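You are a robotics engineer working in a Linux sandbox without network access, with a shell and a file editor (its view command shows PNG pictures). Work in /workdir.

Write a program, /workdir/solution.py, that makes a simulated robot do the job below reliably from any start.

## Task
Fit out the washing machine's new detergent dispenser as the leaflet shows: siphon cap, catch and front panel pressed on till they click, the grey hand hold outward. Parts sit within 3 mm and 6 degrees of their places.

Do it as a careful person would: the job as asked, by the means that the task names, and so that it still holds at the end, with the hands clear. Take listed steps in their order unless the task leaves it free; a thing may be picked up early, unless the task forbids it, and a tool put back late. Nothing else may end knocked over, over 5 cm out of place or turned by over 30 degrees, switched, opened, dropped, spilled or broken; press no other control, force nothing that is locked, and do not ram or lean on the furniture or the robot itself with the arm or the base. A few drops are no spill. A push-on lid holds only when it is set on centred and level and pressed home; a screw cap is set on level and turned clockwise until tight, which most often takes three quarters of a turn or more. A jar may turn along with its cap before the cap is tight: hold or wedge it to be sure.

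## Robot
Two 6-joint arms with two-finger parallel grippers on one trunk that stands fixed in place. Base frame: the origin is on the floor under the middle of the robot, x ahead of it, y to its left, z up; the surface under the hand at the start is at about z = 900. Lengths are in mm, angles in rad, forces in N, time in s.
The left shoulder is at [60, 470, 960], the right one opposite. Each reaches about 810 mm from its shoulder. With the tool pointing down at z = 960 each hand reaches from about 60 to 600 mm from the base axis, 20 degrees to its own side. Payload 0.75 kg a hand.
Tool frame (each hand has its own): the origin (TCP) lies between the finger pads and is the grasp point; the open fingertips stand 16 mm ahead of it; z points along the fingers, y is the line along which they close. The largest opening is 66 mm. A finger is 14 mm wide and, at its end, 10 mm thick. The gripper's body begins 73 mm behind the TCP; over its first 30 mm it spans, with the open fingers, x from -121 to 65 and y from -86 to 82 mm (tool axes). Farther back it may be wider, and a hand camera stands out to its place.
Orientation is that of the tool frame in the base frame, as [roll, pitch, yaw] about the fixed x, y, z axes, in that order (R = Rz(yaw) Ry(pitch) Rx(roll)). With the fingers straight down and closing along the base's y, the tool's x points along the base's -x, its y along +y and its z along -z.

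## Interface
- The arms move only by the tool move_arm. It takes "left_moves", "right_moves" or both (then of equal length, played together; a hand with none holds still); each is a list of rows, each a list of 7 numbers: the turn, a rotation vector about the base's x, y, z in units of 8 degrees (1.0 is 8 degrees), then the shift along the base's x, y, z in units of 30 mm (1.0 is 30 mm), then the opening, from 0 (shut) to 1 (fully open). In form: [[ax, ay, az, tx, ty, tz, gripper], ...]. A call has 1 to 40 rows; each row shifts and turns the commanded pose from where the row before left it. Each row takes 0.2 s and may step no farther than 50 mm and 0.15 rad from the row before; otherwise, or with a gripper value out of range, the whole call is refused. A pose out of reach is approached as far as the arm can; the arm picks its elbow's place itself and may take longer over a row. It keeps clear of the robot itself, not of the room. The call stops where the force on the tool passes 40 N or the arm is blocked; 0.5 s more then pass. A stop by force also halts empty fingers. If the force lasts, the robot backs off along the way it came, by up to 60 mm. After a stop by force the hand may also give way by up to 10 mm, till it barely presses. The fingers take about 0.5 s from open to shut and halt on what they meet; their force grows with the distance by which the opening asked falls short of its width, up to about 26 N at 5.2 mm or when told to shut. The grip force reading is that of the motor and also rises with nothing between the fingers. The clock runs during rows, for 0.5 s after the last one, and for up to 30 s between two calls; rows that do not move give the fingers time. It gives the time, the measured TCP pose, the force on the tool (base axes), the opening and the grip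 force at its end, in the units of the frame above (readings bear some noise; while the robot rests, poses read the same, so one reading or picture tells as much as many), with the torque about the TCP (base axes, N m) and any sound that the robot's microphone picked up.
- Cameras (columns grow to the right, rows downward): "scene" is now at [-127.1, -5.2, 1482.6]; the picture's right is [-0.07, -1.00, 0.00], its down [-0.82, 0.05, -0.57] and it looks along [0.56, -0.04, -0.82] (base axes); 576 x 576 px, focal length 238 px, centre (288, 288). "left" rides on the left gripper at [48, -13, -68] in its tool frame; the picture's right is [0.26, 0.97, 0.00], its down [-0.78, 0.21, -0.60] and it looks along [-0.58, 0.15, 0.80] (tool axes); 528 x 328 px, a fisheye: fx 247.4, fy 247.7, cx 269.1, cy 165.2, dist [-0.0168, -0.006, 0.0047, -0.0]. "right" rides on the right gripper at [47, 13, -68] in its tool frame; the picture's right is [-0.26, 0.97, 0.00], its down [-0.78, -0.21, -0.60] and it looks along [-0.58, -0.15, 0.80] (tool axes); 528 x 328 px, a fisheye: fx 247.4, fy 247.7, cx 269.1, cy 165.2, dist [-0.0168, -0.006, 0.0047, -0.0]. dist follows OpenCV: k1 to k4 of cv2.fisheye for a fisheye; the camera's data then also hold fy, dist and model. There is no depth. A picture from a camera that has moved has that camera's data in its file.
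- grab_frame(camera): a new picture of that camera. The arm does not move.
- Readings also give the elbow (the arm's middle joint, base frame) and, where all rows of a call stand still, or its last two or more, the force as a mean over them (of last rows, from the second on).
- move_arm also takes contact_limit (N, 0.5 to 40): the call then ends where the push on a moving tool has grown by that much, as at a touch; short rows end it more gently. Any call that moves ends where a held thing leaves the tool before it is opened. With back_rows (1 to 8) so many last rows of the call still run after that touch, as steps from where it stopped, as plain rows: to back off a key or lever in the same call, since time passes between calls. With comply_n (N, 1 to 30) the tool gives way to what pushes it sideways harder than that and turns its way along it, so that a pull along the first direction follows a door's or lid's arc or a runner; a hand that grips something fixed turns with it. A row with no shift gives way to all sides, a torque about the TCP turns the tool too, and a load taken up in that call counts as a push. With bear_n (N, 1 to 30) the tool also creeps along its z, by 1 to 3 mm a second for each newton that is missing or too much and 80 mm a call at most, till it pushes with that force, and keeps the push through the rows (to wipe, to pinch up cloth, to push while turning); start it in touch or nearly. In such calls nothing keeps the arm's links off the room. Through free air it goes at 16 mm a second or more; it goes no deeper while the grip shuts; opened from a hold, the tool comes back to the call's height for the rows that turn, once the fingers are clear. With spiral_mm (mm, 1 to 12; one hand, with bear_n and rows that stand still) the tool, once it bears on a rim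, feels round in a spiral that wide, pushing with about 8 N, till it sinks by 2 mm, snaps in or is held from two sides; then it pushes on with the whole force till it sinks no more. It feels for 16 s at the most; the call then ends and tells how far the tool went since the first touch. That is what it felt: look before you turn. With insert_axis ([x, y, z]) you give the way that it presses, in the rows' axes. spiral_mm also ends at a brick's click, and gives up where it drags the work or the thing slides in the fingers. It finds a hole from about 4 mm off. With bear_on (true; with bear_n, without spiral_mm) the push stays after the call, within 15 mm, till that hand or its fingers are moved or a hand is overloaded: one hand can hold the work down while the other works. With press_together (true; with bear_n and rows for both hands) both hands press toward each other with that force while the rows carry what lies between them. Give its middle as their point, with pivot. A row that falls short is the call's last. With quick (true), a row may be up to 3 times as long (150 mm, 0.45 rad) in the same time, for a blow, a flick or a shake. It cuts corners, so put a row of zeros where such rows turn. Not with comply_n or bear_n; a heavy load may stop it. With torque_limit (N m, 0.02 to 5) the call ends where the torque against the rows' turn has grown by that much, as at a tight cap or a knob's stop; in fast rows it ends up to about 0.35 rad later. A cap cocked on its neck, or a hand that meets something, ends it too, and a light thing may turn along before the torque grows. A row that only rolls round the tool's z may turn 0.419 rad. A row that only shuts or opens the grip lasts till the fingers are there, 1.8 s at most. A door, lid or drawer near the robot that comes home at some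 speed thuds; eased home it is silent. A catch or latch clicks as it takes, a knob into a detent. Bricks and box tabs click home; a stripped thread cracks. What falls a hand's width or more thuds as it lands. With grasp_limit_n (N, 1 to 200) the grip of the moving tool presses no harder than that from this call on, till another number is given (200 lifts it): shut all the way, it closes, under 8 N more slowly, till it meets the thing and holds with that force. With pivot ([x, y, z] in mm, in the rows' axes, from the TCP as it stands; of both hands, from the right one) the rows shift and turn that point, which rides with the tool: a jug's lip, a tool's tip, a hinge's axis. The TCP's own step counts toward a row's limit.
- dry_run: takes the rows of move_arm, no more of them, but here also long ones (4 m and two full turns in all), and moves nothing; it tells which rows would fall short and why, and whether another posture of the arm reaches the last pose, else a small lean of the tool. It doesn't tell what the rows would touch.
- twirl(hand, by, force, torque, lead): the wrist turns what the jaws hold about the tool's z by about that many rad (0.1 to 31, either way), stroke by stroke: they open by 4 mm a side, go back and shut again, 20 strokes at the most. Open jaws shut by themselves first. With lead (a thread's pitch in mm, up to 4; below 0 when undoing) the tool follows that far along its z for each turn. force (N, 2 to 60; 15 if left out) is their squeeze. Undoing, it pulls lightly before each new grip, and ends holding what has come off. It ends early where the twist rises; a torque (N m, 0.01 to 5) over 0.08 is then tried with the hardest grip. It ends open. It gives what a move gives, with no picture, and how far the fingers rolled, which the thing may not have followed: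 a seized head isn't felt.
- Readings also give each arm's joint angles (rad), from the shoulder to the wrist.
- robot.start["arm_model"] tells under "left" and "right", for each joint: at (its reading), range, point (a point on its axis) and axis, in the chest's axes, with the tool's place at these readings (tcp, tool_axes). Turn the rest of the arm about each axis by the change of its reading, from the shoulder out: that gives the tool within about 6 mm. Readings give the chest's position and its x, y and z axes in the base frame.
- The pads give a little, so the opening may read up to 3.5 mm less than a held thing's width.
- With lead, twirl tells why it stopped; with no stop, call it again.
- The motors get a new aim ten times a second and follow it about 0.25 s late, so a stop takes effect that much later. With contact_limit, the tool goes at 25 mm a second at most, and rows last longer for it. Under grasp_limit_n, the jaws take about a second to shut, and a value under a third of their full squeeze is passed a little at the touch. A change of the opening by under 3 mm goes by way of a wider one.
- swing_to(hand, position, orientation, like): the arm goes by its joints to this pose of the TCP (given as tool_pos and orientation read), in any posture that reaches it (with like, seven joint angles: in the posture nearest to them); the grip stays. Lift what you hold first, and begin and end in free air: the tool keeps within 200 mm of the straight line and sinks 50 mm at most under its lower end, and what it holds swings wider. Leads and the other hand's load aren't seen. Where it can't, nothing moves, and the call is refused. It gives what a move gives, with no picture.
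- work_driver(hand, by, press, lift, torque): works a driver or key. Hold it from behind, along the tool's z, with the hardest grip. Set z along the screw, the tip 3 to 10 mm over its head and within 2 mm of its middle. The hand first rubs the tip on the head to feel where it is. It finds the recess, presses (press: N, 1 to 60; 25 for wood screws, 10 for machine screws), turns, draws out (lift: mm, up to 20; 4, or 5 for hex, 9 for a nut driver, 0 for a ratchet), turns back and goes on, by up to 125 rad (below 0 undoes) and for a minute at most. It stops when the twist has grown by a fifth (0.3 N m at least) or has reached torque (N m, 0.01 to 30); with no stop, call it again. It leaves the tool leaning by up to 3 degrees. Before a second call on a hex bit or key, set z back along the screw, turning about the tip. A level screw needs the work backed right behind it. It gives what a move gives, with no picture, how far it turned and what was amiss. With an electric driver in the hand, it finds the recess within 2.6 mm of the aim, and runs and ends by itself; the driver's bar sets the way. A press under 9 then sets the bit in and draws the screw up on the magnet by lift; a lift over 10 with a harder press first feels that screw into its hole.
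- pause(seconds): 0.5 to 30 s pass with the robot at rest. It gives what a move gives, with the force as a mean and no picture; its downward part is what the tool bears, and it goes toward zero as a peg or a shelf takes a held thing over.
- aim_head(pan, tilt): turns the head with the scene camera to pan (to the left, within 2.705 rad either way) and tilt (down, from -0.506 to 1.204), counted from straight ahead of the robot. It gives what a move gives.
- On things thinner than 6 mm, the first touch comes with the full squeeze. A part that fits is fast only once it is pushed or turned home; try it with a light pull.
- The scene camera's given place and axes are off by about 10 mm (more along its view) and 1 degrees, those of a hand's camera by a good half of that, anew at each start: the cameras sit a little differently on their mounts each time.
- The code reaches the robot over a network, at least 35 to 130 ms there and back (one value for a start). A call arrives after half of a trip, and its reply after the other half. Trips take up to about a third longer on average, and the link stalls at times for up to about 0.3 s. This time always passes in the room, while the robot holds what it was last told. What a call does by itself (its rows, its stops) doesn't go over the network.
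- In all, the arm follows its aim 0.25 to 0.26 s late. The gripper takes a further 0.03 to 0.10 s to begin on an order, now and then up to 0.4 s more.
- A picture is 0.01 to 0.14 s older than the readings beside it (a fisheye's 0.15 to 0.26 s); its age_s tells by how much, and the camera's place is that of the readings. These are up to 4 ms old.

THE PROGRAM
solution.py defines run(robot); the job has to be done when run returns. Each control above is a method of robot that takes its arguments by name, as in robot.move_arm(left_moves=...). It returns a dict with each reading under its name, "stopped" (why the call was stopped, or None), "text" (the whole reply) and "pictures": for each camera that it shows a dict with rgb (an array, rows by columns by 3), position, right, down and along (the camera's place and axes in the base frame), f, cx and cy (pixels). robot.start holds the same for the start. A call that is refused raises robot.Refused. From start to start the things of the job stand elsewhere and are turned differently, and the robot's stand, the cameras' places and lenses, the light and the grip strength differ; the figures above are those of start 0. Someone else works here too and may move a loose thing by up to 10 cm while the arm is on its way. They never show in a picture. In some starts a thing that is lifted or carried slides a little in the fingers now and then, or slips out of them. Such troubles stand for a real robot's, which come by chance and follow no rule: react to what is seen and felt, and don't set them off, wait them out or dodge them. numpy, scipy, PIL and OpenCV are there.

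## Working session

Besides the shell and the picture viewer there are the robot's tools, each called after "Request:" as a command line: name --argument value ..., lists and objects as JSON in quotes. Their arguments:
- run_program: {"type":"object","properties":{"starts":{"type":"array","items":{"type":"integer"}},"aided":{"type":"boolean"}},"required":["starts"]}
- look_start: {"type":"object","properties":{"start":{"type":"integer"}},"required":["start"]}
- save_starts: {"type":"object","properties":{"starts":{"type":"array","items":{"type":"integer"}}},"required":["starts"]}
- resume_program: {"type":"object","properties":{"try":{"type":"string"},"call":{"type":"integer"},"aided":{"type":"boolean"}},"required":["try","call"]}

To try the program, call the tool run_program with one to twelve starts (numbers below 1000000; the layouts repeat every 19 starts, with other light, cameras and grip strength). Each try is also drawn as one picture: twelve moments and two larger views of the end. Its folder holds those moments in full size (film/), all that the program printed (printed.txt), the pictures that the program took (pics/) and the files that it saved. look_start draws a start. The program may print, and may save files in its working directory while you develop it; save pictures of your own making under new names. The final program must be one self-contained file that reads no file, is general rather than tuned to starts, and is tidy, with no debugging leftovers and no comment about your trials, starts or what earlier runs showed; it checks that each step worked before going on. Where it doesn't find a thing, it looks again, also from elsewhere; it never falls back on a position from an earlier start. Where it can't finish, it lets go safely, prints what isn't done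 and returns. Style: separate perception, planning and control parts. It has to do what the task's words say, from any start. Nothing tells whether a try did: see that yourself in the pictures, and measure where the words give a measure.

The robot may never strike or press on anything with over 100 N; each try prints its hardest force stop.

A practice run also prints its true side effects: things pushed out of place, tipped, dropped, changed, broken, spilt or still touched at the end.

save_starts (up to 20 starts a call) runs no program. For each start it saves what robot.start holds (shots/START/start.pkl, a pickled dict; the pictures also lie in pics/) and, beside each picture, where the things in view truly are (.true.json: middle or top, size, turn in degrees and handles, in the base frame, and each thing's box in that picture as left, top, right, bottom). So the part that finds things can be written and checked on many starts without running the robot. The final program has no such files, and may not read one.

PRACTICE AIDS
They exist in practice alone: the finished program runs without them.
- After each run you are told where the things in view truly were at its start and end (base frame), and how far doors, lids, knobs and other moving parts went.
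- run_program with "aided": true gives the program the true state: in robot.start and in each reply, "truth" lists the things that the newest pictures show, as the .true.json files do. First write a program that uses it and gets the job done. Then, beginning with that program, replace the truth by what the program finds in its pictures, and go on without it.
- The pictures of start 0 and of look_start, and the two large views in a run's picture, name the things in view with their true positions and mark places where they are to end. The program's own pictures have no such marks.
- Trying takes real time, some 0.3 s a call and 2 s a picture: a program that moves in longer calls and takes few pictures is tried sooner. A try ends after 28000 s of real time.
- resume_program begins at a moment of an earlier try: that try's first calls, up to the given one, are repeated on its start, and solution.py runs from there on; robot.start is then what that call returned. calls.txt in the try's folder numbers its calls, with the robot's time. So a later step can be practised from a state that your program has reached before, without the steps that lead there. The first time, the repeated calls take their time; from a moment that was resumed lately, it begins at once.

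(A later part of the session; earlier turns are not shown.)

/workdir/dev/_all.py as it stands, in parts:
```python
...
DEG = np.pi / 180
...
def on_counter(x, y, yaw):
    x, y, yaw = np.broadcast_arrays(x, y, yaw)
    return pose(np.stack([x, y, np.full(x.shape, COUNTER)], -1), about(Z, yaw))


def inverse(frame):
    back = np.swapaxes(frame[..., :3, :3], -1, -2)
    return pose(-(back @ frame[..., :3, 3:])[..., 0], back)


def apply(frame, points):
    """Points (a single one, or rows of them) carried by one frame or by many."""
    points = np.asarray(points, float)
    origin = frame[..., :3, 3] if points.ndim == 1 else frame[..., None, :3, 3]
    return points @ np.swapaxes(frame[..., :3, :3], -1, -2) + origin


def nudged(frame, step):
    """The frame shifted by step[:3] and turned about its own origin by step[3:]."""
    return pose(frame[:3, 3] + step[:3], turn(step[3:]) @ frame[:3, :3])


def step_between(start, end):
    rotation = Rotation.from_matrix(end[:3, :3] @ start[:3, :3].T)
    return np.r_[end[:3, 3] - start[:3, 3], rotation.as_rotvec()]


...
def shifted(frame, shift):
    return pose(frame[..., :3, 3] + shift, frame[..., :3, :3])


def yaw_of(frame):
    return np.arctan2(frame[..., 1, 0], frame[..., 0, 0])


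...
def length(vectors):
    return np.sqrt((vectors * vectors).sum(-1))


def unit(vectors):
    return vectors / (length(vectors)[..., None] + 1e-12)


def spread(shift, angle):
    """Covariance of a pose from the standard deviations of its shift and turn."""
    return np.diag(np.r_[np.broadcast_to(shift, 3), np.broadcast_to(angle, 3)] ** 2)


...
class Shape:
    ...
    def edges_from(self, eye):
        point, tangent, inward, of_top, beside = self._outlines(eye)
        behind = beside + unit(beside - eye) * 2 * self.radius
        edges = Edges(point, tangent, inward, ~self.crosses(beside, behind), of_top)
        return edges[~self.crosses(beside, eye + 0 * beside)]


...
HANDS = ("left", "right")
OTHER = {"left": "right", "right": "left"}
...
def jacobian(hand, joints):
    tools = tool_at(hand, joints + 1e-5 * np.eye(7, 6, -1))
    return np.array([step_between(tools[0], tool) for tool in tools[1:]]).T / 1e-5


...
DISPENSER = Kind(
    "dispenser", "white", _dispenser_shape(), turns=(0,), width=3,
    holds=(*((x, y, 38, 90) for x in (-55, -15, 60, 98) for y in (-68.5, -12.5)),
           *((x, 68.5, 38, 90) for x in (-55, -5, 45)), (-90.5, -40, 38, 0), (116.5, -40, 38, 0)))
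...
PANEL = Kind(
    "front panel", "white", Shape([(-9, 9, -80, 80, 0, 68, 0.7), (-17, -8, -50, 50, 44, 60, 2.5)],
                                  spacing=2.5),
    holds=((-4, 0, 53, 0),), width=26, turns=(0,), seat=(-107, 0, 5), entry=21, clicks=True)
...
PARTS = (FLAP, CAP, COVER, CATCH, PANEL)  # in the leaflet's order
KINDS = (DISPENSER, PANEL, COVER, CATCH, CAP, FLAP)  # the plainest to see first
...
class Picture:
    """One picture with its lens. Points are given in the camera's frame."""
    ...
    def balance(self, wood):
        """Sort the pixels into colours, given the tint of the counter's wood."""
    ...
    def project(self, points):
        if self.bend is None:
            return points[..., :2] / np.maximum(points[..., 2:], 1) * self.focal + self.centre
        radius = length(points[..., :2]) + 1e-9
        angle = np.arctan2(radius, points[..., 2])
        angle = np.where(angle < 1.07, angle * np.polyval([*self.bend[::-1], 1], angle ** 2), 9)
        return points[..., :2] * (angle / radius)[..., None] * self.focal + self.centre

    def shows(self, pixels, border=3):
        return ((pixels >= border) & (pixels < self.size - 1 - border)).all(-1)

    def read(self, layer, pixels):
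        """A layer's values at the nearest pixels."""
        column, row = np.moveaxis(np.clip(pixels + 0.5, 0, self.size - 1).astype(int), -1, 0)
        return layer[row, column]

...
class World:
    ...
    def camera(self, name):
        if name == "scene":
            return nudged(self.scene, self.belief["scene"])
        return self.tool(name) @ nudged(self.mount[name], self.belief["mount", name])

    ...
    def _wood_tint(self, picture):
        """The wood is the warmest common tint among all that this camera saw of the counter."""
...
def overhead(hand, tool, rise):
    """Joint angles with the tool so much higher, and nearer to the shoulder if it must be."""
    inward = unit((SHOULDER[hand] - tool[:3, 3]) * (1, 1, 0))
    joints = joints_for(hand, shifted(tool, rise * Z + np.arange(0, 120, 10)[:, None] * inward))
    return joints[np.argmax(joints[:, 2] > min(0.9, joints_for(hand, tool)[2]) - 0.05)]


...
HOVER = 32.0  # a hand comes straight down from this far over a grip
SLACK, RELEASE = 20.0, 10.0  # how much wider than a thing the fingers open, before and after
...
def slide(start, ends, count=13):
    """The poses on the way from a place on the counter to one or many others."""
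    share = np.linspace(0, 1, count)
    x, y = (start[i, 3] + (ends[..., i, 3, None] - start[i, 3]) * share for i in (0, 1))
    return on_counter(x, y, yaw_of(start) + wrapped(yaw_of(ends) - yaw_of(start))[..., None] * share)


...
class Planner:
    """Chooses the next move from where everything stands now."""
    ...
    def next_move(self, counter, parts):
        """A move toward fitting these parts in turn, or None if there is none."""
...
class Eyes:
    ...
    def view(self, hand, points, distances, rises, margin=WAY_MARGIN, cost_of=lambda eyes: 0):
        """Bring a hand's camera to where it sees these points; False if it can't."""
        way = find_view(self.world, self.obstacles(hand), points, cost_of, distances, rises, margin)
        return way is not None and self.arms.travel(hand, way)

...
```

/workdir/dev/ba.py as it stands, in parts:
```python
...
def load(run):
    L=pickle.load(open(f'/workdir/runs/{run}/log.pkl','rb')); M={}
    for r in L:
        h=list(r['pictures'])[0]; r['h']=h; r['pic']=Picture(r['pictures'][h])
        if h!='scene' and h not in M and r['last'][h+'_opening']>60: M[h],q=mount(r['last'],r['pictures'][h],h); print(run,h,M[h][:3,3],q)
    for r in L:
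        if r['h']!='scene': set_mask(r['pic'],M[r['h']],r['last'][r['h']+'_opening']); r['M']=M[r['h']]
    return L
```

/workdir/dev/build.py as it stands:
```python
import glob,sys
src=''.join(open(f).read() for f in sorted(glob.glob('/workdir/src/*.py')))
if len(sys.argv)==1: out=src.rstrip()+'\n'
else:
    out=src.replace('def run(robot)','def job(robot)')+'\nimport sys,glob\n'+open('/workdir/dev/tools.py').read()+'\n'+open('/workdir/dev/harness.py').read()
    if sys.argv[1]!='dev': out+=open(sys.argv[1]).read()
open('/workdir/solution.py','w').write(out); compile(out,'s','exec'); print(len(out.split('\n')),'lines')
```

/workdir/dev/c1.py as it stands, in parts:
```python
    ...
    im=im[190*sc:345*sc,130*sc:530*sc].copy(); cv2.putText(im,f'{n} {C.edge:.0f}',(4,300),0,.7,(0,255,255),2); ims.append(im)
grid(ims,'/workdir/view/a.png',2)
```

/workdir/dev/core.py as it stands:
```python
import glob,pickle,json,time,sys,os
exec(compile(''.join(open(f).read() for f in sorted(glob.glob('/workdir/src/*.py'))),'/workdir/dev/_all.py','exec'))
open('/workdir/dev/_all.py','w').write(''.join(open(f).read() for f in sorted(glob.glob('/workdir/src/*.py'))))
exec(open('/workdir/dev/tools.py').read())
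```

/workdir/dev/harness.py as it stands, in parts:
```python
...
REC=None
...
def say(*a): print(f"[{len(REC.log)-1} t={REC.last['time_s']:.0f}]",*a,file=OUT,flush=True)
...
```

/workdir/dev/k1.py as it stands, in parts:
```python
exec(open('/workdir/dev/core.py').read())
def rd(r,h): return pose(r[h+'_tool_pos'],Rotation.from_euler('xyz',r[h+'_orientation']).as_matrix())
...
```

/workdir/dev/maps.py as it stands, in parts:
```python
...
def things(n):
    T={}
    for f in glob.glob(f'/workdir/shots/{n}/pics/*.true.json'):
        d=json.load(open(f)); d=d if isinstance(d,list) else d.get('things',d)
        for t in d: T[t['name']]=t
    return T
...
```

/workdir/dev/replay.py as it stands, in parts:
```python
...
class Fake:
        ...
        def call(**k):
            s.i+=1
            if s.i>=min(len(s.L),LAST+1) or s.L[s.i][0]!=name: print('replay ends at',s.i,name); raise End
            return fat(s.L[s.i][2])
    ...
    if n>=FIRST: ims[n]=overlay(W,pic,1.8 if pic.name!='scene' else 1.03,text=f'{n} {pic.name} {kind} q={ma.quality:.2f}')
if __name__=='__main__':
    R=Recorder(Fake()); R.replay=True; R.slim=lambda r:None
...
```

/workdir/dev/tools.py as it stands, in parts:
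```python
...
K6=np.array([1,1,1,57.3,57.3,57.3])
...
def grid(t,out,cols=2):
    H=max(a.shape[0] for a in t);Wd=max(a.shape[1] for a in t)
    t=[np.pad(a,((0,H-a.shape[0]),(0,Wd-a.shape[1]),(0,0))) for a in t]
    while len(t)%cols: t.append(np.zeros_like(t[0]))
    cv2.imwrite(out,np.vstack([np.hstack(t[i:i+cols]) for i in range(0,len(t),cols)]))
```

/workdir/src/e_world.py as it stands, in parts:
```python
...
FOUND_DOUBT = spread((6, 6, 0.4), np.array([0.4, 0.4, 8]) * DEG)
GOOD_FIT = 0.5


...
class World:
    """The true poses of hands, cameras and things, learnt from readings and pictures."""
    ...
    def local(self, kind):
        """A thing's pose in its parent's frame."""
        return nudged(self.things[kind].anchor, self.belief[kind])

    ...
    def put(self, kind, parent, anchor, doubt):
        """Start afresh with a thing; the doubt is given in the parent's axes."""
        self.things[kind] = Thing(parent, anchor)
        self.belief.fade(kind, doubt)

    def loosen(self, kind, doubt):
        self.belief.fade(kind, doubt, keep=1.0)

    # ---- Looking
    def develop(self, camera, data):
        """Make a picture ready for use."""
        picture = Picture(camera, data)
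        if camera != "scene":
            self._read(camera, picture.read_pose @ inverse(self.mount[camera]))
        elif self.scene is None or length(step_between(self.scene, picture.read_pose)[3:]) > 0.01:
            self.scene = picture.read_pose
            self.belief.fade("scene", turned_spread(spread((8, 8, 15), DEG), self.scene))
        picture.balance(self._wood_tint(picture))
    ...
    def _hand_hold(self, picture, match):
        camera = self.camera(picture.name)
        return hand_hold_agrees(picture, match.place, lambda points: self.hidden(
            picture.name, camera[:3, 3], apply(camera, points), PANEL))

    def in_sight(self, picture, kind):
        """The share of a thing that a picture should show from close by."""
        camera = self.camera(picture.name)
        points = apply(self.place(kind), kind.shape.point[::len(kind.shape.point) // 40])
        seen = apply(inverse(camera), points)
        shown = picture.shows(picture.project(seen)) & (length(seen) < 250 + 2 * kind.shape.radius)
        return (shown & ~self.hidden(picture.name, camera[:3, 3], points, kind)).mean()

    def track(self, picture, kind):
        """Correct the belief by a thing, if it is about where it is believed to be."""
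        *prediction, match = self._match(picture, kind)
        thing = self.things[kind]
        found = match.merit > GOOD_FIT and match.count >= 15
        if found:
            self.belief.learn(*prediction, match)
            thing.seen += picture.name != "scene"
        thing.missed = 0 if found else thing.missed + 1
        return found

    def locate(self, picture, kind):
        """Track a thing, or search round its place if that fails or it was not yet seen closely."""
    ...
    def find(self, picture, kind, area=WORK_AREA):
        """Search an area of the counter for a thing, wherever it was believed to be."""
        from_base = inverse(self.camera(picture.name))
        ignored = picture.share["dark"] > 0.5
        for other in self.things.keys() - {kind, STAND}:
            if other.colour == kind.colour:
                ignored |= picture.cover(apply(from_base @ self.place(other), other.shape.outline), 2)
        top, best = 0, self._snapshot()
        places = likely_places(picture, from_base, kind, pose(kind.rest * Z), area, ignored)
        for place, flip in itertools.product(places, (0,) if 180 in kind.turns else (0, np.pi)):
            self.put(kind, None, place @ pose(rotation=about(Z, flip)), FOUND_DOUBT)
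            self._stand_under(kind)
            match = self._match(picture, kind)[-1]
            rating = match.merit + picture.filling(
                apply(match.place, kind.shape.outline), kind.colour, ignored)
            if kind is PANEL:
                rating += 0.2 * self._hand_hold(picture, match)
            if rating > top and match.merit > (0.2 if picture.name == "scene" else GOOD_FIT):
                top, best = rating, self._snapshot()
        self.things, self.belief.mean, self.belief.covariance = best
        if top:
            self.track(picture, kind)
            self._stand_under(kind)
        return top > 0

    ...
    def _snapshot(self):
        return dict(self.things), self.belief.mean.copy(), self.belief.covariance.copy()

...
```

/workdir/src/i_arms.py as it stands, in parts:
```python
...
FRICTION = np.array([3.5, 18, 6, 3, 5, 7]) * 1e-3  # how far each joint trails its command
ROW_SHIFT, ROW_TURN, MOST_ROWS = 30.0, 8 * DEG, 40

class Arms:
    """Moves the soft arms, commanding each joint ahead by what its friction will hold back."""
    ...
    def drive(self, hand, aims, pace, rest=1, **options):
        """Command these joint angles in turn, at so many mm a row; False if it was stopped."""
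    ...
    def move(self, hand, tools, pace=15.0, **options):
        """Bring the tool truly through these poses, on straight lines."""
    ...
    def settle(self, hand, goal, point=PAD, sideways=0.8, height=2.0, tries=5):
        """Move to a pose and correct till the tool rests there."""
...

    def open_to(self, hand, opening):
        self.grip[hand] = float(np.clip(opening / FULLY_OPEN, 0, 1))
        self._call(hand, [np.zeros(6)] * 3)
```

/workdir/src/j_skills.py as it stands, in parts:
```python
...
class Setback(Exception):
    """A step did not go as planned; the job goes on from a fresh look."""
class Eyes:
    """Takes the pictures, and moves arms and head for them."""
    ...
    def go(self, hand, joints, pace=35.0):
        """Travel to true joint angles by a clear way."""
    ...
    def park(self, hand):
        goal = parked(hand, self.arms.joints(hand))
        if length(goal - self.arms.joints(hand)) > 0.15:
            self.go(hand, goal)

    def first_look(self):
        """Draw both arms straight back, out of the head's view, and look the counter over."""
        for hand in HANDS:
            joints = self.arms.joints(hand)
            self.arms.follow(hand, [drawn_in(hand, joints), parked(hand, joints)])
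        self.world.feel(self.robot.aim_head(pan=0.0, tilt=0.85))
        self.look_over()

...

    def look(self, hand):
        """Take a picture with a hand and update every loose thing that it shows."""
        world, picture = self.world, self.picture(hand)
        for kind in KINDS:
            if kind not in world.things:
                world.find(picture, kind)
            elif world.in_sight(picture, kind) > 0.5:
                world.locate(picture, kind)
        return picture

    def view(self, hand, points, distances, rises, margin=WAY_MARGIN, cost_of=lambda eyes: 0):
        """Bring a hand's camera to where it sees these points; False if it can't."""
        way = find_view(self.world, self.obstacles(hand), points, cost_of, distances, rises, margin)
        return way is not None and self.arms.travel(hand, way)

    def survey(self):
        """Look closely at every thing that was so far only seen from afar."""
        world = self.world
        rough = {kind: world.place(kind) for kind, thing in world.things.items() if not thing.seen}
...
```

```bash
cd /workdir && python3 - <<'E'
s=open('src/e_world.py').read()
s=s.replace('''        found = match.merit > GOOD_FIT and match.count >= 15
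''','''        found = match.merit > GOOD_FIT and match.count >= 15 and match.surprise < 28
        if kind is PANEL and self._hand_hold(picture, match) < -0.45:
            found = False
''')
s=s.replace('''        top, best = 0, self._snapshot()
''','''        top, best = 0, self._snapshot()
        before = self.place(kind) if kind in self.things else np.zeros((4, 4))
''')
s=s.replace('''            if kind is PANEL:
                rating += 0.2 * self._hand_hold(picture, match)
''','''            if kind is PANEL:
                rating += 0.3 * self._hand_hold(picture, match)
            rating += 0.08 * self.place(kind)[:3, 0] @ before[:3, 0] * (180 not in kind.turns)
''')
s=s.replace('''    # ---- Looking
''','''    def attach(self, kind, hand, grip):
        """The fingers have shut on a thing: it lies square between the pads."""
        planned = inverse(grip)
        strayed = step_between(planned, inverse(self.tool(hand)) @ self.place(kind))
        self.put(kind, hand, nudged(planned, strayed * (1, 0, 1, 0, 1, 0)), HELD_DOUBT)

    def detach(self, kind):
        """A thing was let go on the counter."""
        place = self.place(kind)
        self.put(kind, None, on_counter(*place[:2, 3], yaw_of(place)), FOUND_DOUBT)

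    # ---- Looking
''')
s=s.replace("GOOD_FIT = 0.5\n","HELD_DOUBT = spread((2, 1.2, 2), np.array([1.5, 3, 1.5]) * DEG)\nGOOD_FIT = 0.5\n")
open('src/e_world.py','w').write(s)

s=open('src/j_skills.py').read()
s=s.replace('''    def look(self, hand):
        """Take a picture with a hand and update every loose thing that it shows."""
        world, picture = self.world, self.picture(hand)
        for kind in KINDS:
            if kind not in world.things:
                world.find(picture, kind)
            elif world.in_sight(picture, kind) > 0.5:
                world.locate(picture, kind)
        return picture
''','''    def look(self, hand):
        """Take a picture with a hand and update every loose thing that it shows."""
        world, picture = self.world, self.picture(hand)
        for kind in KINDS:
            if kind not in world.things:
                world.find(picture, kind)
            elif world.in_sight(picture, kind) > 0.5:
                world.locate(picture, kind)
        return picture

    def confirm(self, hand, *kinds):
        """Look closely at things that should be about where they are believed to be."""
        world, picture = self.world, self.picture(hand)
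        for kind in kinds:
            if not world.track(picture, kind):
                world.things[kind].seen = 0
                raise Setback(f"the {kind} is not where it was")
''')
open('src/j_skills.py','w').write(s)

s=open('src/i_arms.py').read()
s=s.replace('''    def open_to(self''','''    def push(self, hand, force, **options):
        """Command each joint so far beyond where it is that the tool pushes with this force."""
        joints = self.joints(hand)
        torque = jacobian(hand, joints)[:3].T @ force
        lead = torque / STIFFNESS + FRICTION * np.tanh(torque / STIFFNESS / FRICTION)
        return self.drive(hand, [joints + self.sag[hand] + lead], pace=8.0, **options)

    def open_to(self''')
s=s.replace("ROW_SHIFT, ROW_TURN","STIFFNESS = np.array([60, 135, 230, 20, 45, 10]) * 1e3  # N mm for each rad\nROW_SHIFT, ROW_TURN",1)
open('src/i_arms.py','w').write(s)
E
cat > src/k_hands.py <<'E'
class Hands:
    """Takes things, and draws them along, sets them down or fits them."""

    def __init__(self, world, arms, eyes):
        self.world, self.arms, self.eyes = world, arms, eyes

    def carry_out(self, move):
        self.eyes.park(OTHER[move.hand])
        self.take(move)
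        if move.kind is DISPENSER:
            self.drag(move)
        else:
            self.lift(move)
            (self.fit if move.fits else self.set_down)(move)

    def take(self, move):
        world, arms, hand, kind = self.world, self.arms, move.hand, move.kind
        planned = tool = world.place(kind) @ move.grip
        arms.open_to(hand, kind.width + SLACK)
        for rise in (75, HOVER):
            self.eyes.go(hand, overhead(hand, tool, rise))
            self.eyes.confirm(hand, kind)
            tool = world.place(kind) @ move.grip
            if length(step_between(planned, tool) * (1, 1, 1, 100, 100, 100)) > 35:
                raise Setback(f"the {kind} has been moved")
        arms.settle(hand, shifted(tool, 20 * Z), sideways=1.5)
        if not arms.settle(hand, tool, sideways=1.2, height=1.5):
            raise Setback(f"the hand did not get to the {kind}")
        self.eyes.confirm(hand, kind)
        arms.open_to(hand, 0)
        say('closed', world.opening[hand], arms.reply[f'{hand}_gripper_force'])
        world.attach(kind, hand, move.grip)

    def lift(self, move):
        hand = move.hand
        self.arms.move(hand, [shifted(self.world.tool(hand), HOVER * Z)], pace=8.0)
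        self.eyes.confirm(hand, move.kind)

    def let_go(self, move):
        hand, arms = move.hand, self.arms
        arms.push(hand, 0 * Z)
        arms.open_to(hand, move.kind.width + RELEASE)
        self.world.detach(move.kind)
        arms.move(hand, [shifted(self.world.tool(hand), HOVER * Z)], pace=8.0)

    def drag(self, move):
        world, hand = self.world, move.hand
        way = slide(world.place(DISPENSER), move.goal)
        tools = shifted(way @ inverse(world.local(DISPENSER)), -1.5 * Z)
        self.arms.move(hand, tools[1:], pace=12.0, free=False)
        self.let_go(move)
        self.eyes.confirm(hand, DISPENSER)

    def set_down(self, move):
        world, hand, kind = self.world, move.hand, move.kind
        self.eyes.go(hand, overhead(hand, move.goal @ inverse(world.local(kind)), HOVER), pace=25.0)
        self.eyes.confirm(hand, kind)
        tool = move.goal @ inverse(world.local(kind))
        self.arms.settle(hand, shifted(tool, 10 * Z), sideways=3)
        self.arms.move(hand, [shifted(tool, -4 * Z)], pace=5.0, free=False)
        self.let_go(move)
        self.eyes.confirm(hand, kind)

    def _over_seat(self, move, rise):
        """The tool's pose with the held part so far over its seat."""
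        return (self.world.place(DISPENSER) @ shifted(move.goal, rise * Z)
                @ inverse(self.world.local(move.kind)))

    def align(self, move):
        world, arms, hand, kind = self.world, self.arms, move.hand, move.kind
        self.eyes.go(hand, overhead(hand, self._over_seat(move, kind.entry), 35), pace=25.0)
        self.eyes.confirm(hand, DISPENSER, kind)
        for rise in (14, 5, 4, 4, 4):
            foot = world.local(kind)[:3, 3]
            arms.settle(hand, self._over_seat(move, kind.entry + rise), foot, sideways=0.7)
            self.eyes.confirm(hand, DISPENSER, kind)
            miss = arms.miss(hand, self._over_seat(move, kind.entry + rise), foot)
            say('miss', np.array(miss) * (1, 1, 57))
            if rise < 10 and miss[0] < 0.9:
                break

    def fit(self, move):
        world, arms, hand, kind = self.world, self.arms, move.hand, move.kind
        self.align(move)

        def tell(what):
            e = step_between(move.goal, inverse(world.place(DISPENSER)) @ world.place(kind)) * K6
            say(what, e, 'F', np.array(arms.reply[f'{hand}_contact_force']), world.opening[hand])
        tell('aligned')
        for rise in (kind.entry - 5, 4, -3):
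            arms.move(hand, [self._over_seat(move, rise)], pace=4.0, free=False)
            tell(f'rise {rise}')
        for force in (5, 10, 15, 20, 25) if kind.clicks else (4,):
            went = arms.push(hand, -force * Z)
            tell(f'push {force}')
            if not went or 'click' in arms.reply['text']:
                break
        arms.push(hand, 0 * Z)
        tell('eased')
        self.eyes.look(hand)
        arms.open_to(hand, kind.width + RELEASE)
        world.put(kind, DISPENSER, move.goal, spread(2, 3 * DEG))
        world.loosen(DISPENSER, spread((2, 2, 0), (0, 0, DEG)))
        arms.move(hand, [shifted(world.tool(hand), HOVER * Z)], pace=8.0)
        self.eyes.confirm(hand, DISPENSER, kind)
        say('SEATED', kind, step_between(move.goal, world.local(kind)) * K6)


E
cat > dev/job3.py <<'E'
def job(robot):
    world=World(robot.start); arms=Arms(robot,world); eyes=Eyes(robot,world,arms); hands=Hands(world,arms,eyes)
    for h in HANDS: world.develop(h,robot.start['pictures'][h])
    eyes.first_look(); eyes.survey(); say('edge',eyes.counter.edge)
    planner=Planner(world,eyes.counter.edge); parts=list(PARTS)
    for _ in range(12):
        if not parts: break
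        m=planner.next_move(eyes.counter,parts)
        say('MOVE',m.kind,m.hand,'fits' if m.fits else '',m.goal[:2,3],round(yaw_of(m.goal)/DEG),'lean',round(np.arccos(-m.grip[2,2])/DEG))
        hands.carry_out(m)
        if m.fits: parts.remove(m.kind)
        eyes.survey()
    for h in HANDS: eyes.park(h)
E
python3 dev/build.py dev/job3.py
```

```text
1840 lines
```

Request:
run_program --starts '[1]' --aided true

```text
start 1: the program ran to its end; ended at 206 s after 106 calls; force stops 0; side effects: none; picture: runs/008_start1/film.png
truly, at the start (base frame, mm): white detergent dispenser middle [417.0, 104.0, 925.0], turned -45.0 degrees; blue liquid flap middle [366.0, -316.0, 936.0], turned -99.0 degrees; purple softener cover middle [423.0, -107.0, 914.0], turned 11.0 degrees; blue siphon cap middle [461.0, -296.0, 926.0], turned -82.0 degrees; green release catch middle [428.0, -482.0, 911.0], turned 95.0 degrees; dispenser front panel middle [418.0, -173.0, 934.0], turned -87.0 degrees; flap stand middle [366.0, -316.0, 911.0], turned -99.0 degrees; oven mode dial middle [249.0, -360.0, 798.0], turned to 0.0 degrees (shut 0.0, open 270.0); floor spray bottle head middle [639.0, 167.0, 1036.0], turned -78.0 degrees; floor spray bottle trigger middle [632.0, 197.0, 1114.0], turned to -0.0 degrees (shut 0.0, open 20.0); floor spray bottle middle [640.0, 160.0, 1003.0], turned -78.0 degrees; top drawer middle [506.0, 35.0, 772.0], slid to 0.0 (shut 0.0, open 475.0); sponge middle [630.0, -370.0, 916.0]
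truly, at the end (base frame, mm): white detergent dispenser middle [350.0, -117.0, 925.0], turned -89.0 degrees; blue liquid flap middle [315.0, -151.0, 959.0], turned -89.0 degrees; purple softener cover middle [465.0, -388.0, 914.0], turned -29.0 degrees; blue siphon cap middle [461.0, -296.0, 926.0], turned -82.0 degrees; green release catch middle [428.0, -482.0, 911.0], turned 95.0 degrees; dispenser front panel middle [339.0, -450.0, 934.0], turned 0.0 degrees; flap stand middle [366.0, -317.0, 911.0], turned -99.0 degrees; leaflet middle [419.0, 564.0, 1033.0], turned -92.0 degrees; oven mode dial middle [249.0, -360.0, 798.0], turned to 0.0 degrees (shut 0.0, open 270.0); top drawer middle [506.0, 35.0, 772.0], slid to 0.0 (shut 0.0, open 475.0); sponge middle [630.0, -370.0, 916.0]; microfibre cloth middle [700.0, -130.0, 906.0]; floor spray bottle middle [640.0, 160.0, 1003.0], turned -78.0 degrees
truly, parts that move: oven mode dial turns from 0 (shut) to 270 (open) degrees: 0 at the start, 0 to 0 on the way, 0 at the end; floor spray bottle trigger turns from 0 (shut) to 20 (open) degrees: -0 at the start, -0 to -0 on the way, -0 at the end; top drawer slides from 0 (shut) to 475 (open) mm: 0 at the start, 0 to 0 on the way, 0 at the end; oven temperature dial turns from 0 (shut) to 260 (open) degrees: 0 at the start, 0 to 0 on the way, 0 at the end; second drawer slides from 0 (shut) to 475 (open) mm: 0 at the start, 0 to 0 on the way, 0 at the end
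Traceback (most recent call last):
  File "solution.py", line 1823, in run
    try: job(REC)
         ~~~^^^^^
  File "solution.py", line 1836, in job
    hands.carry_out(m)
    ~~~~~~~~~~~~~~~^^^
  File "solution.py", line 1649, in carry_out
    (self.fit if move.fits else self.set_down)(move)
    ~~~~~~~~~~~~~~~~~~~~~~~~~~~~~~~~~~~~~~~~~~^^^^^^
  File "solution.py", line 1740, in fit
    self.eyes.confirm(hand, DISPENSER, kind)
    ~~~~~~~~~~~~~~~~~^^^^^^^^^^^^^^^^^^^^^^^
  File "solution.py", line 1613, in confirm
    raise Setback(f"the {kind} is not where it was")
<run_path>.Setback: the flap is not where it was
cpu 52 calls 107
```

```bash
cd /workdir && cut -c1-170 runs/008_start1/log.txt | sed -e 's/  */ /g' | tail -n +22
```

```text
[12 t=51] edge 271.3050847457627
[12 t=51] MOVE cover right [ 466.3 -390. ] -30 lean 0
[16 t=65] see right cover ok q=0.89 s=1 n=196 d=166 step [-0.2 -0.8 -1.8 0.3 -0.2 -0.2] err [ 2.6 0.6 0.2 -0. ]
[18 t=67] see right cover ok q=0.89 s=2 n=191 d=133 step [-0.9 -0.9 -0.1 0.3 -0.1 -0.1] err [ 2.5 0.5 0.2 -0. ]
[21 t=70] see right cover ok q=0.88 s=1 n=160 d=106 step [-0.2 -0. -0.9 -0. -0.1 -0. ] err [ 2.4 0.5 0.3 -0. ]
[22 t=72] closed 9.0 33.3
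[24 t=74] see right cover ok q=0.86 s=0 n=140 d=105 step [ 0.1 0.2 0.1 -0.1 0.1 0.2] err [ 1.7 0.7 1.1 -0.1]
[26 t=79] see right cover ok q=0.86 s=0 n=141 d=105 step [-0. 0.1 -0. -0. -0.1 -0.1] err [ 1.2 -0.3 1.4 -0. ]
[32 t=88] see right cover ok q=0.88 s=2 n=180 d=135 step [ 0.8 0.5 -1.5 0.7 -0.3 0.1] err [ 2.3 -1.5 0.1 0.1]
[32 t=88] MOVE front panel right [ 341.3 -450. ] 0 lean 0
[35 t=94] see right front pan ok q=0.89 s=3 n=134 d=210 step [ 0.5 -0.1 2. 0.1 0.6 0. ] err [ 1.2 0.8 -0.1 -0.3]
[37 t=96] see right front pan ok q=0.89 s=1 n=127 d=169 step [ 0.1 -0.1 0.2 -0.1 0.3 0.2] err [ 1.1 0.7 -0.1 -0.3]
[43 t=102] see right front pan ok q=0.81 s=2 n=124 d=141 step [ 0.7 -0.2 0.7 -0.2 0.6 0.3] err [ 0.9 0.7 -0.1 -0.3]
[44 t=104] closed 25.1 33.3
[46 t=106] see right front pan ok q=0.83 s=0 n=117 d=141 step [ 0.5 -0.4 -0.5 0. 0.3 0.5] err [ 0.5 0.1 0.6 -0.3]
[48 t=111] see right front pan ok q=0.63 s=10 n=117 d=142 step [ 0.4 0. 1.3 -0.8 0.1 0.1] err [ 0.5 -0.2 -1.8 0.4]
[56 t=122] see right front pan ok q=0.80 s=2 n=131 d=174 step [-1. -1. 1.6 -0.5 0.4 -0.2] err [ 1.3 -0.6 -0.1 0.2]
[56 t=122] MOVE dispenser left [ 366.3 -120. ] -90 lean 24
[60 t=132] see left dispenser ok q=0.92 s=3 n=626 d=214 step [-2. 3.4 0.5 -0.7 0.3 0.2] err [ 4.3 1.1 -0. 0.1]
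[62 t=134] see left dispenser ok q=0.90 s=0 n=597 d=187 step [ 0.6 -0.3 -0.5 0. 0.1 0. ] err [ 4.2 1.2 -0. 0.2]
[65 t=137] see left dispenser ok q=0.84 s=0 n=506 d=166 step [-0. 0.3 -0.4 -0. 0. -0.1] err [ 4.2 1.2 -0. 0.2]
[66 t=139] closed 2.6 32.5
[71 t=150] see left dispenser ok q=0.86 s=2 n=577 d=182 step [ 0.3 1.6 1. -0.8 0.2 0.3] err [ 3.1 -0.1 -0. -0.1]
[71 t=150] MOVE flap right fits [ 33. -40.5] 180 lean 0
[75 t=162] see right flap ok q=0.66 s=1 n=90 d=204 step [-1.1 0.7 1.7 -0.3 -0.1 -0.7] err [ 0.7 1.7 -0.2 -0.4]
[77 t=164] see right flap ok q=0.67 s=2 n=99 d=168 step [-0.9 -1.4 1. -0.1 0.2 -0.3] err [ 0.8 1.6 -0.3 -0.3]
[87 t=175] see right flap ok q=0.68 s=1 n=99 d=135 step [-0.1 0.1 1. -0.1 -0.1 -0.3] err [ 1. 1.5 -0.3 -0.2]
[88 t=176] closed 8.6 32.8
[90 t=179] see right flap ok q=0.66 s=4 n=91 d=138 step [-0.2 0.2 3.6 2.5 -0.8 -0.5] err [ 2.1 -0.5 -3.7 0.5]
[92 t=182] see right dispenser ok q=0.90 s=3 n=721 d=221 step [ 1.2 -0.5 -3.5 -0.1 0.2 0.2] err [ 1.6 0.2 0.1 -0.2]
[92 t=182] see right flap ok q=0.67 s=1 n=92 d=139 step [ 0.1 -0.1 0.5 0.3 -0. 0.1] err [ 4. -0.9 -5.4 0. ]
[95 t=185] see right dispenser ok q=0.93 s=1 n=660 d=211 step [-0.1 -0.1 -0.7 0.1 0.1 0.1] err [ 1.4 0.1 0.1 -0.2]
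[95 t=185] see right flap ok q=0.63 s=1 n=91 d=139 step [ 0. 0. 0.1 0.4 -0. 0.1] err [ 5.4 0. -5.6 0.3]
[95 t=185] miss [ 0.4 -0.7 0.6]
[97 t=187] see right dispenser ok q=0.93 s=1 n=633 d=204 step [ 0.2 0.1 -0.4 0.1 0.1 0.1] err [ 1.3 0.1 0.1 -0.2]
[97 t=187] see right flap ok q=0.63 s=1 n=91 d=139 step [ 0. -0.2 0.3 0.2 0. 0. ] err [ 4.7 0.6 -5.9 -0.6]
[97 t=187] miss [0.4 0. 0.4]
[97 t=187] aligned [ 0.1 -0.4 47. -0.3 -0.1 -0.3] F [11.4 15.1 3.8] 8.6
[98 t=190] rise 37 [-0.4 -0.8 37.4 0.3 -0.1 0.7] F [ 4.4 6.7 13.7] 8.6
[99 t=192] rise 4 [-1.3 12.1 23.7 2.8 2.4 -1. ] F [ 4.5 -0.9 22.2] 9.0
[100 t=194] rise -3 [-2.2 10.1 17.1 2.5 2.3 -0.3] F [ 5.1 -2.4 22.4] 9.0
[101 t=196] push 4 [-1.9 10.2 16.7 2.6 2.2 -0.3] F [ 5.5 5.9 10.5] 9.0
[102 t=197] eased [-1.9 10.2 16.9 2.6 2.2 -0.3] F [3. 3. 0.6] 9.0
[103 t=197] see right dispenser NO q=0.45 s=3 n=574 d=174 step [ 1.4 -0.8 -1.5 0. 0.3 -0.1] err [15.3 -0.9 0.1 -0.2]
[103 t=197] see right dispenser ok q=0.89 s=2 n=512 d=168 step [-0.9 5.5 4.2 -0.5 -2.5 2.9] err [0.9 0.7 0. 0.2]
[103 t=197] see right cover ok q=0.80 s=0 n=76 d=345 step [-0.7 0.5 0.1 -0. -0. -0.2] err [ 2.4 -1.1 0.2 0.3]
[103 t=197] see right flap NO q=0.24 s=1 n=90 d=139 step [-0.1 -0.1 -0. 0. 0.1 0.1] err [17.4 2.4 -5.3 -0.4]
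[106 t=206] see right dispenser ok q=0.89 s=1 n=565 d=195 step [-0.3 -0. -0.6 0.1 0.2 0. ] err [0.5 0.7 0.1 0.3]
[106 t=206] see right flap NO q=0.25 s=1 n=69 d=175 step [-1.4 0.6 0.3 0.9 1.5 1.7] err [ -4.2 0.8 -17. 0.3]
```

```bash
cd /workdir && cat > dev/crop.py <<'E'
"""crop.py RUN:call[,call] ... [-s scale] [-b x0,y0,x1,y1]: raw crops"""
import sys,pickle,cv2,numpy as np
a=sys.argv[1:]; sc=float(a[a.index('-s')+1]) if '-s' in a else 3; box=list(map(int,a[a.index('-b')+1].split(','))) if '-b' in a else [150,30,390,300]; cols=int(a[a.index('-c')+1]) if '-c' in a else 3
t=[]
for it in [x for x in a if ':' in x]:
    run,calls=it.split(':'); L=pickle.load(open(f'/workdir/runs/{run}/log.pkl','rb'))
    for c in calls.split(','):
        p=list(L[int(c)][2]['pictures'].values())[0]; im=cv2.imdecode(p['rgb'],1)[box[1]:box[3],box[0]:box[2],::-1]
        im=cv2.resize(im,None,fx=sc,fy=sc,interpolation=cv2.INTER_CUBIC); cv2.putText(im,f'{run[4:]}:{c}',(4,16),0,.55,(0,255,255),2); t.append(im)
H=max(x.shape[0] for x in t);W=max(x.shape[1] for x in t); t=[np.pad(x,((0,H-x.shape[0]),(0,W-x.shape[1]),(0,0))) for x in t]
while len(t)%cols: t.append(0*t[0])
cv2.imwrite('/workdir/view/a.png',np.vstack([np.hstack(t[i:i+cols]) for i in range(0,len(t),cols)]))
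E
python3 dev/crop.py 008_start1:77,87,90,97,103,106 -s 2.6 -b 150,60,370,300
```

```text
(no output)
```

View /workdir/view/a.png

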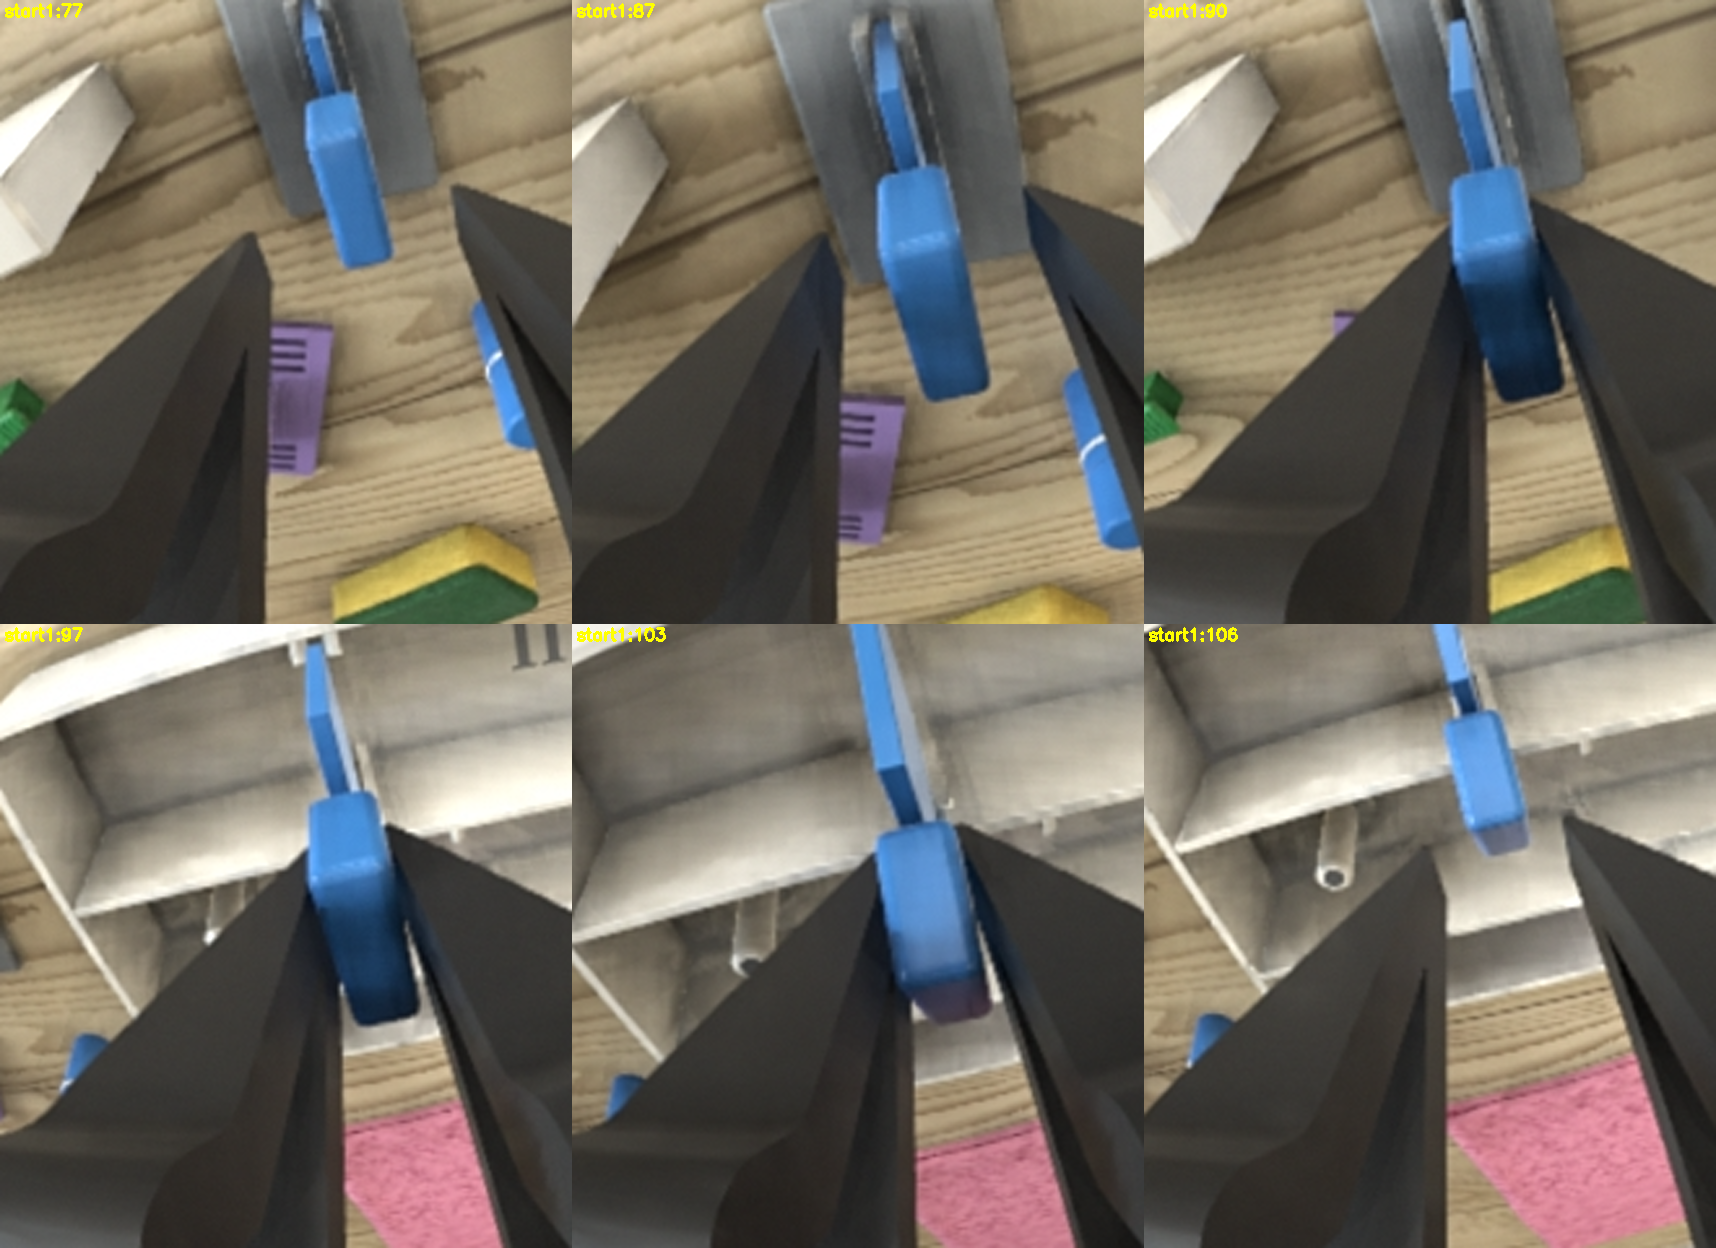

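```bash
cd /workdir && cat > dev/job4.py <<'E'
def job(robot):
    world=World(robot.start); arms=Arms(robot,world); eyes=Eyes(robot,world,arms); data=[]
    for h in HANDS: world.develop(h,robot.start['pictures'][h])
    eyes.first_look(); eyes.survey(); eyes.park('left')
    for kind in PARTS:
        P=world.place(kind); pts=apply(P,kind.shape.balls[:,:3]); mid=pts.mean(0); used=[]
        for rises in ((25,32),(25,32),(30,40),(45,55),(45,55),(70,80)):
            def cost(e):
                d=unit((e-mid)); c=length(e-mid)/100
                for u in used: c=c+3*np.exp(-(length(d-u)/0.5)**2)
                return c
            if not eyes.view('right',pts,(130,150,175,200),rises,margin=12,cost_of=cost): continue
            pic=eyes.picture('right'); n=len(REC.log)-1
            world.track(pic,kind); used.append(unit(world.camera('right')[:3,3]-mid))
            data.append((kind.name,n,inverse(world.camera('right'))@world.place(kind),world._wood_tint(pic)))
    pickle.dump(data,open('views.pkl','wb'))
E
python3 dev/build.py dev/job4.py
```

```text
1843 lines
```

Request:
run_program --starts '[20,36]' --aided true

```text
start 20: the program ran to its end; ended at 222 s after 73 calls; force stops 0; side effects: none; picture: runs/009_start20/film.png
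truly, at the start (base frame, mm): white detergent dispenser middle [417.0, 104.0, 925.0], turned -45.0 degrees; blue liquid flap middle [366.0, -316.0, 936.0], turned -99.0 degrees; purple softener cover middle [423.0, -107.0, 914.0], turned 11.0 degrees; blue siphon cap middle [461.0, -296.0, 926.0], turned -82.0 degrees; green release catch middle [428.0, -482.0, 911.0], turned 95.0 degrees; dispenser front panel middle [418.0, -173.0, 934.0], turned -87.0 degrees; flap stand middle [366.0, -316.0, 911.0], turned -99.0 degrees; oven mode dial middle [249.0, -360.0, 798.0], turned to 0.0 degrees (shut 0.0, open 270.0); floor spray bottle head middle [639.0, 167.0, 1036.0], turned -78.0 degrees; floor spray bottle trigger middle [632.0, 197.0, 1114.0], turned to -0.0 degrees (shut 0.0, open 20.0); sponge middle [630.0, -370.0, 916.0]; floor spray bottle middle [640.0, 160.0, 1003.0], turned -78.0 degrees; top drawer middle [506.0, 35.0, 772.0], slid to 0.0 (shut 0.0, open 475.0); microfibre cloth middle [700.0, -130.0, 906.0]
truly, at the end (base frame, mm): white detergent dispenser middle [417.0, 104.0, 925.0], turned -45.0 degrees; blue liquid flap middle [366.0, -316.0, 936.0], turned -99.0 degrees; purple softener cover middle [423.0, -107.0, 914.0], turned 11.0 degrees; blue siphon cap middle [461.0, -296.0, 926.0], turned -82.0 degrees; green release catch middle [428.0, -482.0, 911.0], turned 95.0 degrees; dispenser front panel middle [418.0, -173.0, 934.0], turned -87.0 degrees; flap stand middle [366.0, -316.0, 911.0], turned -99.0 degrees; microfibre cloth middle [700.0, -130.0, 906.0]; leaflet middle [419.0, 564.0, 1033.0], turned -92.0 degrees; sponge middle [630.0, -370.0, 916.0]; top drawer middle [506.0, 35.0, 772.0], slid to 0.0 (shut 0.0, open 475.0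); oven mode dial middle [249.0, -360.0, 798.0], turned to 0.0 degrees (shut 0.0, open 270.0); floor spray bottle middle [640.0, 160.0, 1003.0], turned -78.0 degrees; second drawer middle [506.0, 35.0, 630.0], slid to 0.0 (shut 0.0, open 475.0); floor spray bottle head middle [639.0, 167.0, 1036.0], turned -78.0 degrees; floor spray bottle trigger middle [632.0, 197.0, 1114.0], turned to -0.0 degrees (shut 0.0, open 20.0)
truly, parts that move: oven mode dial turns from 0 (shut) to 270 (open) degrees: 0 at the start, 0 to 0 on the way, 0 at the end; floor spray bottle trigger turns from 0 (shut) to 20 (open) degrees: -0 at the start, -0 to -0 on the way, -0 at the end; top drawer slides from 0 (shut) to 475 (open) mm: 0 at the start, 0 to 0 on the way, 0 at the end; oven temperature dial turns from 0 (shut) to 260 (open) degrees: 0 at the start, 0 to 0 on the way, 0 at the end; second drawer slides from 0 (shut) to 475 (open) mm: 0 at the start, 0 to 0 on the way, 0 at the end; oven door turns from 0 (shut) to 88 (open) degrees: -0 at the start, -0 to -0 on the way, -0 at the end
cpu 59 calls 74

start 36: the program ran to its end; ended at 208 s after 74 calls; force stops 0; side effects: none; picture: runs/009_start36/film.png
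truly, at the start (base frame, mm): white detergent dispenser middle [419.0, 119.0, 925.0], turned 74.0 degrees; blue liquid flap middle [471.0, -483.0, 936.0], turned -115.0 degrees; purple softener cover middle [346.0, -493.0, 914.0], turned 102.0 degrees; blue siphon cap middle [441.0, -335.0, 926.0], turned -99.0 degrees; green release catch middle [385.0, -287.0, 911.0], turned -91.0 degrees; dispenser front panel middle [394.0, -111.0, 934.0], turned -174.0 degrees; leaflet middle [416.0, 512.0, 1033.0], turned -93.0 degrees; flap stand middle [471.0, -483.0, 911.0], turned -115.0 degrees; oven mode dial middle [249.0, -410.0, 798.0], turned to 0.0 degrees (shut 0.0, open 270.0); spare mop pad middle [615.0, 497.0, 905.0]; sponge middle [630.0, -420.0, 916.0]
truly, at the end (base frame, mm): white detergent dispenser middle [419.0, 119.0, 925.0], turned 74.0 degrees; blue liquid flap middle [471.0, -483.0, 936.0], turned -115.0 degrees; purple softener cover middle [346.0, -493.0, 914.0], turned 102.0 degrees; blue siphon cap middle [441.0, -335.0, 926.0], turned -99.0 degrees; green release catch middle [358.0, -232.0, 908.0], turned -50.0 degrees; dispenser front panel middle [394.0, -111.0, 934.0], turned -174.0 degrees; top drawer middle [506.0, -15.0, 772.0], slid to 0.0 (shut 0.0, open 475.0); leaflet middle [416.0, 512.0, 1033.0], turned -93.0 degrees; microfibre cloth middle [700.0, -180.0, 906.0]; floor spray bottle middle [640.0, 110.0, 1003.0], turned -78.0 degrees; floor spray bottle head middle [639.0, 117.0, 1036.0], turned -78.0 degrees; floor spray bottle trigger middle [632.0, 147.0, 1114.0], turned to -0.0 degrees (shut 0.0, open 20.0); second drawer middle [506.0, -15.0, 630.0], slid to 0.0 (shut 0.0, open 475.0); oven mode dial middle [249.0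, -410.0, 798.0], turned to 0.0 degrees (shut 0.0, open 270.0); flap stand middle [471.0, -483.0, 911.0], turned -115.0 degrees; sponge middle [630.0, -420.0, 916.0]
truly, parts that move: oven mode dial turns from 0 (shut) to 270 (open) degrees: 0 at the start, 0 to 0 on the way, 0 at the end; oven temperature dial turns from 0 (shut) to 260 (open) degrees: 0 at the start, 0 to 0 on the way, 0 at the end; floor spray bottle trigger turns from 0 (shut) to 20 (open) degrees: -0 at the start, -0 to -0 on the way, -0 at the end; top drawer slides from 0 (shut) to 475 (open) mm: 0 at the start, 0 to 0 on the way, 0 at the end; second drawer slides from 0 (shut) to 475 (open) mm: 0 at the start, 0 to 0 on the way, 0 at the end; oven door turns from 0 (shut) to 88 (open) degrees: -0 at the start, -0 to -0 on the way, -0 at the end
cpu 63 calls 75
```

```bash
cd /workdir && cut -c1-170 runs/009_start36/log.txt | sed -e 's/  */ /g' -e 's/step.*err/err/' | grep -E 'catch|!!'; cat > dev/m1.py <<'E'
exec(open('/workdir/dev/core.py').read())
def views(name):
    V=[]
    for run in ('009_start20','009_start36'):
        L=pickle.load(open(f'/workdir/runs/{run}/log.pkl','rb'))
        for k,n,T,wood in pickle.load(open(f'/workdir/runs/{run}/views.pkl','rb')):
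            if k==name:
                d=dict(L[n][2]['pictures']['right']); d['rgb']=cv2.imdecode(d['rgb'],1); p=Picture('right',d); p.balance(wood); p.raw=d['rgb']; p.tag=f'{run[-2:]}:{n}'; V.append([p,T])
    return V
def crop(p,T,shape,size=400,dots=True):
    uv=p.project(apply(T,shape.corners)); c=(uv.min(0)+uv.max(0))/2; sc=size/((uv.max(0)-uv.min(0)).max()+14); M=np.array([[sc,0,size/2-sc*c[0]],[0,sc,size/2-sc*c[1]]])
    if inverse(T)[2,1]>0: M=-M+[[0,0,size],[0,0,size]]
    im=cv2.warpAffine(np.ascontiguousarray(p.raw[:,:,::-1]),M,(size,size),flags=cv2.INTER_CUBIC)
    if dots:
        for u in p.project(apply(T,shape.edges_from(inverse(T)[:3,3]).point))@M[:,:2].T+M[:,2]: cv2.circle(im,tuple(np.rint(u).astype(int)),1,(0,0,255),-1)
    cv2.putText(im,p.tag,(4,16),0,.5,(0,255,255),1); return im
if __name__=='__main__':
    ims=[]
    for k in PARTS:
        if k.name[:3] in sys.argv[1:]: ims+=[crop(p,T,k.shape,300) for p,T in views(k.name)]
    grid(ims,'/workdir/view/a.png',6)
E
python3 dev/m1.py fla cat
```

```text
[4 t=8] see scene catch ok q=0.73 s=0 n=21 d=835 err [-1.6 23.6 0. 3.7]
[8 t=32] see right catch ok q=0.72 s=0 n=56 d=278 err [-8.7 7.2 -0. 2. ]
[10 t=38] see right catch ok q=0.74 s=1 n=74 d=194 err [-3.7 4.6 -0. 0.5]
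[12 t=42] see scene catch NO q=0.13 s=0 n=21 d=840 err [ 0.1 4.9 -0. 1.3]
[51 t=144] see right catch NO q=0.00 s=1 n=101 d=142 err [ 11.7 -52.9 -0. -3.6]
[53 t=149] see right catch NO q=0.00 s=4 n=103 d=138 err [ 27.7 -49.9 -0. -39.6]
[55 t=154] see right catch NO q=0.01 s=8 n=105 d=137 err [ 27.7 -49.9 -0. -39.6]
[57 t=158] see right catch NO q=0.00 s=0 n=96 d=138 err [ 27.7 -49.9 -0. -39.6]
[59 t=167] see right catch NO q=0.01 s=1 n=100 d=141 err [ 27.7 -49.9 -0. -39.6]
[61 t=172] see right catch NO q=0.03 s=4 n=70 d=142 err [ 27.7 -49.9 -0. -39.6]
```

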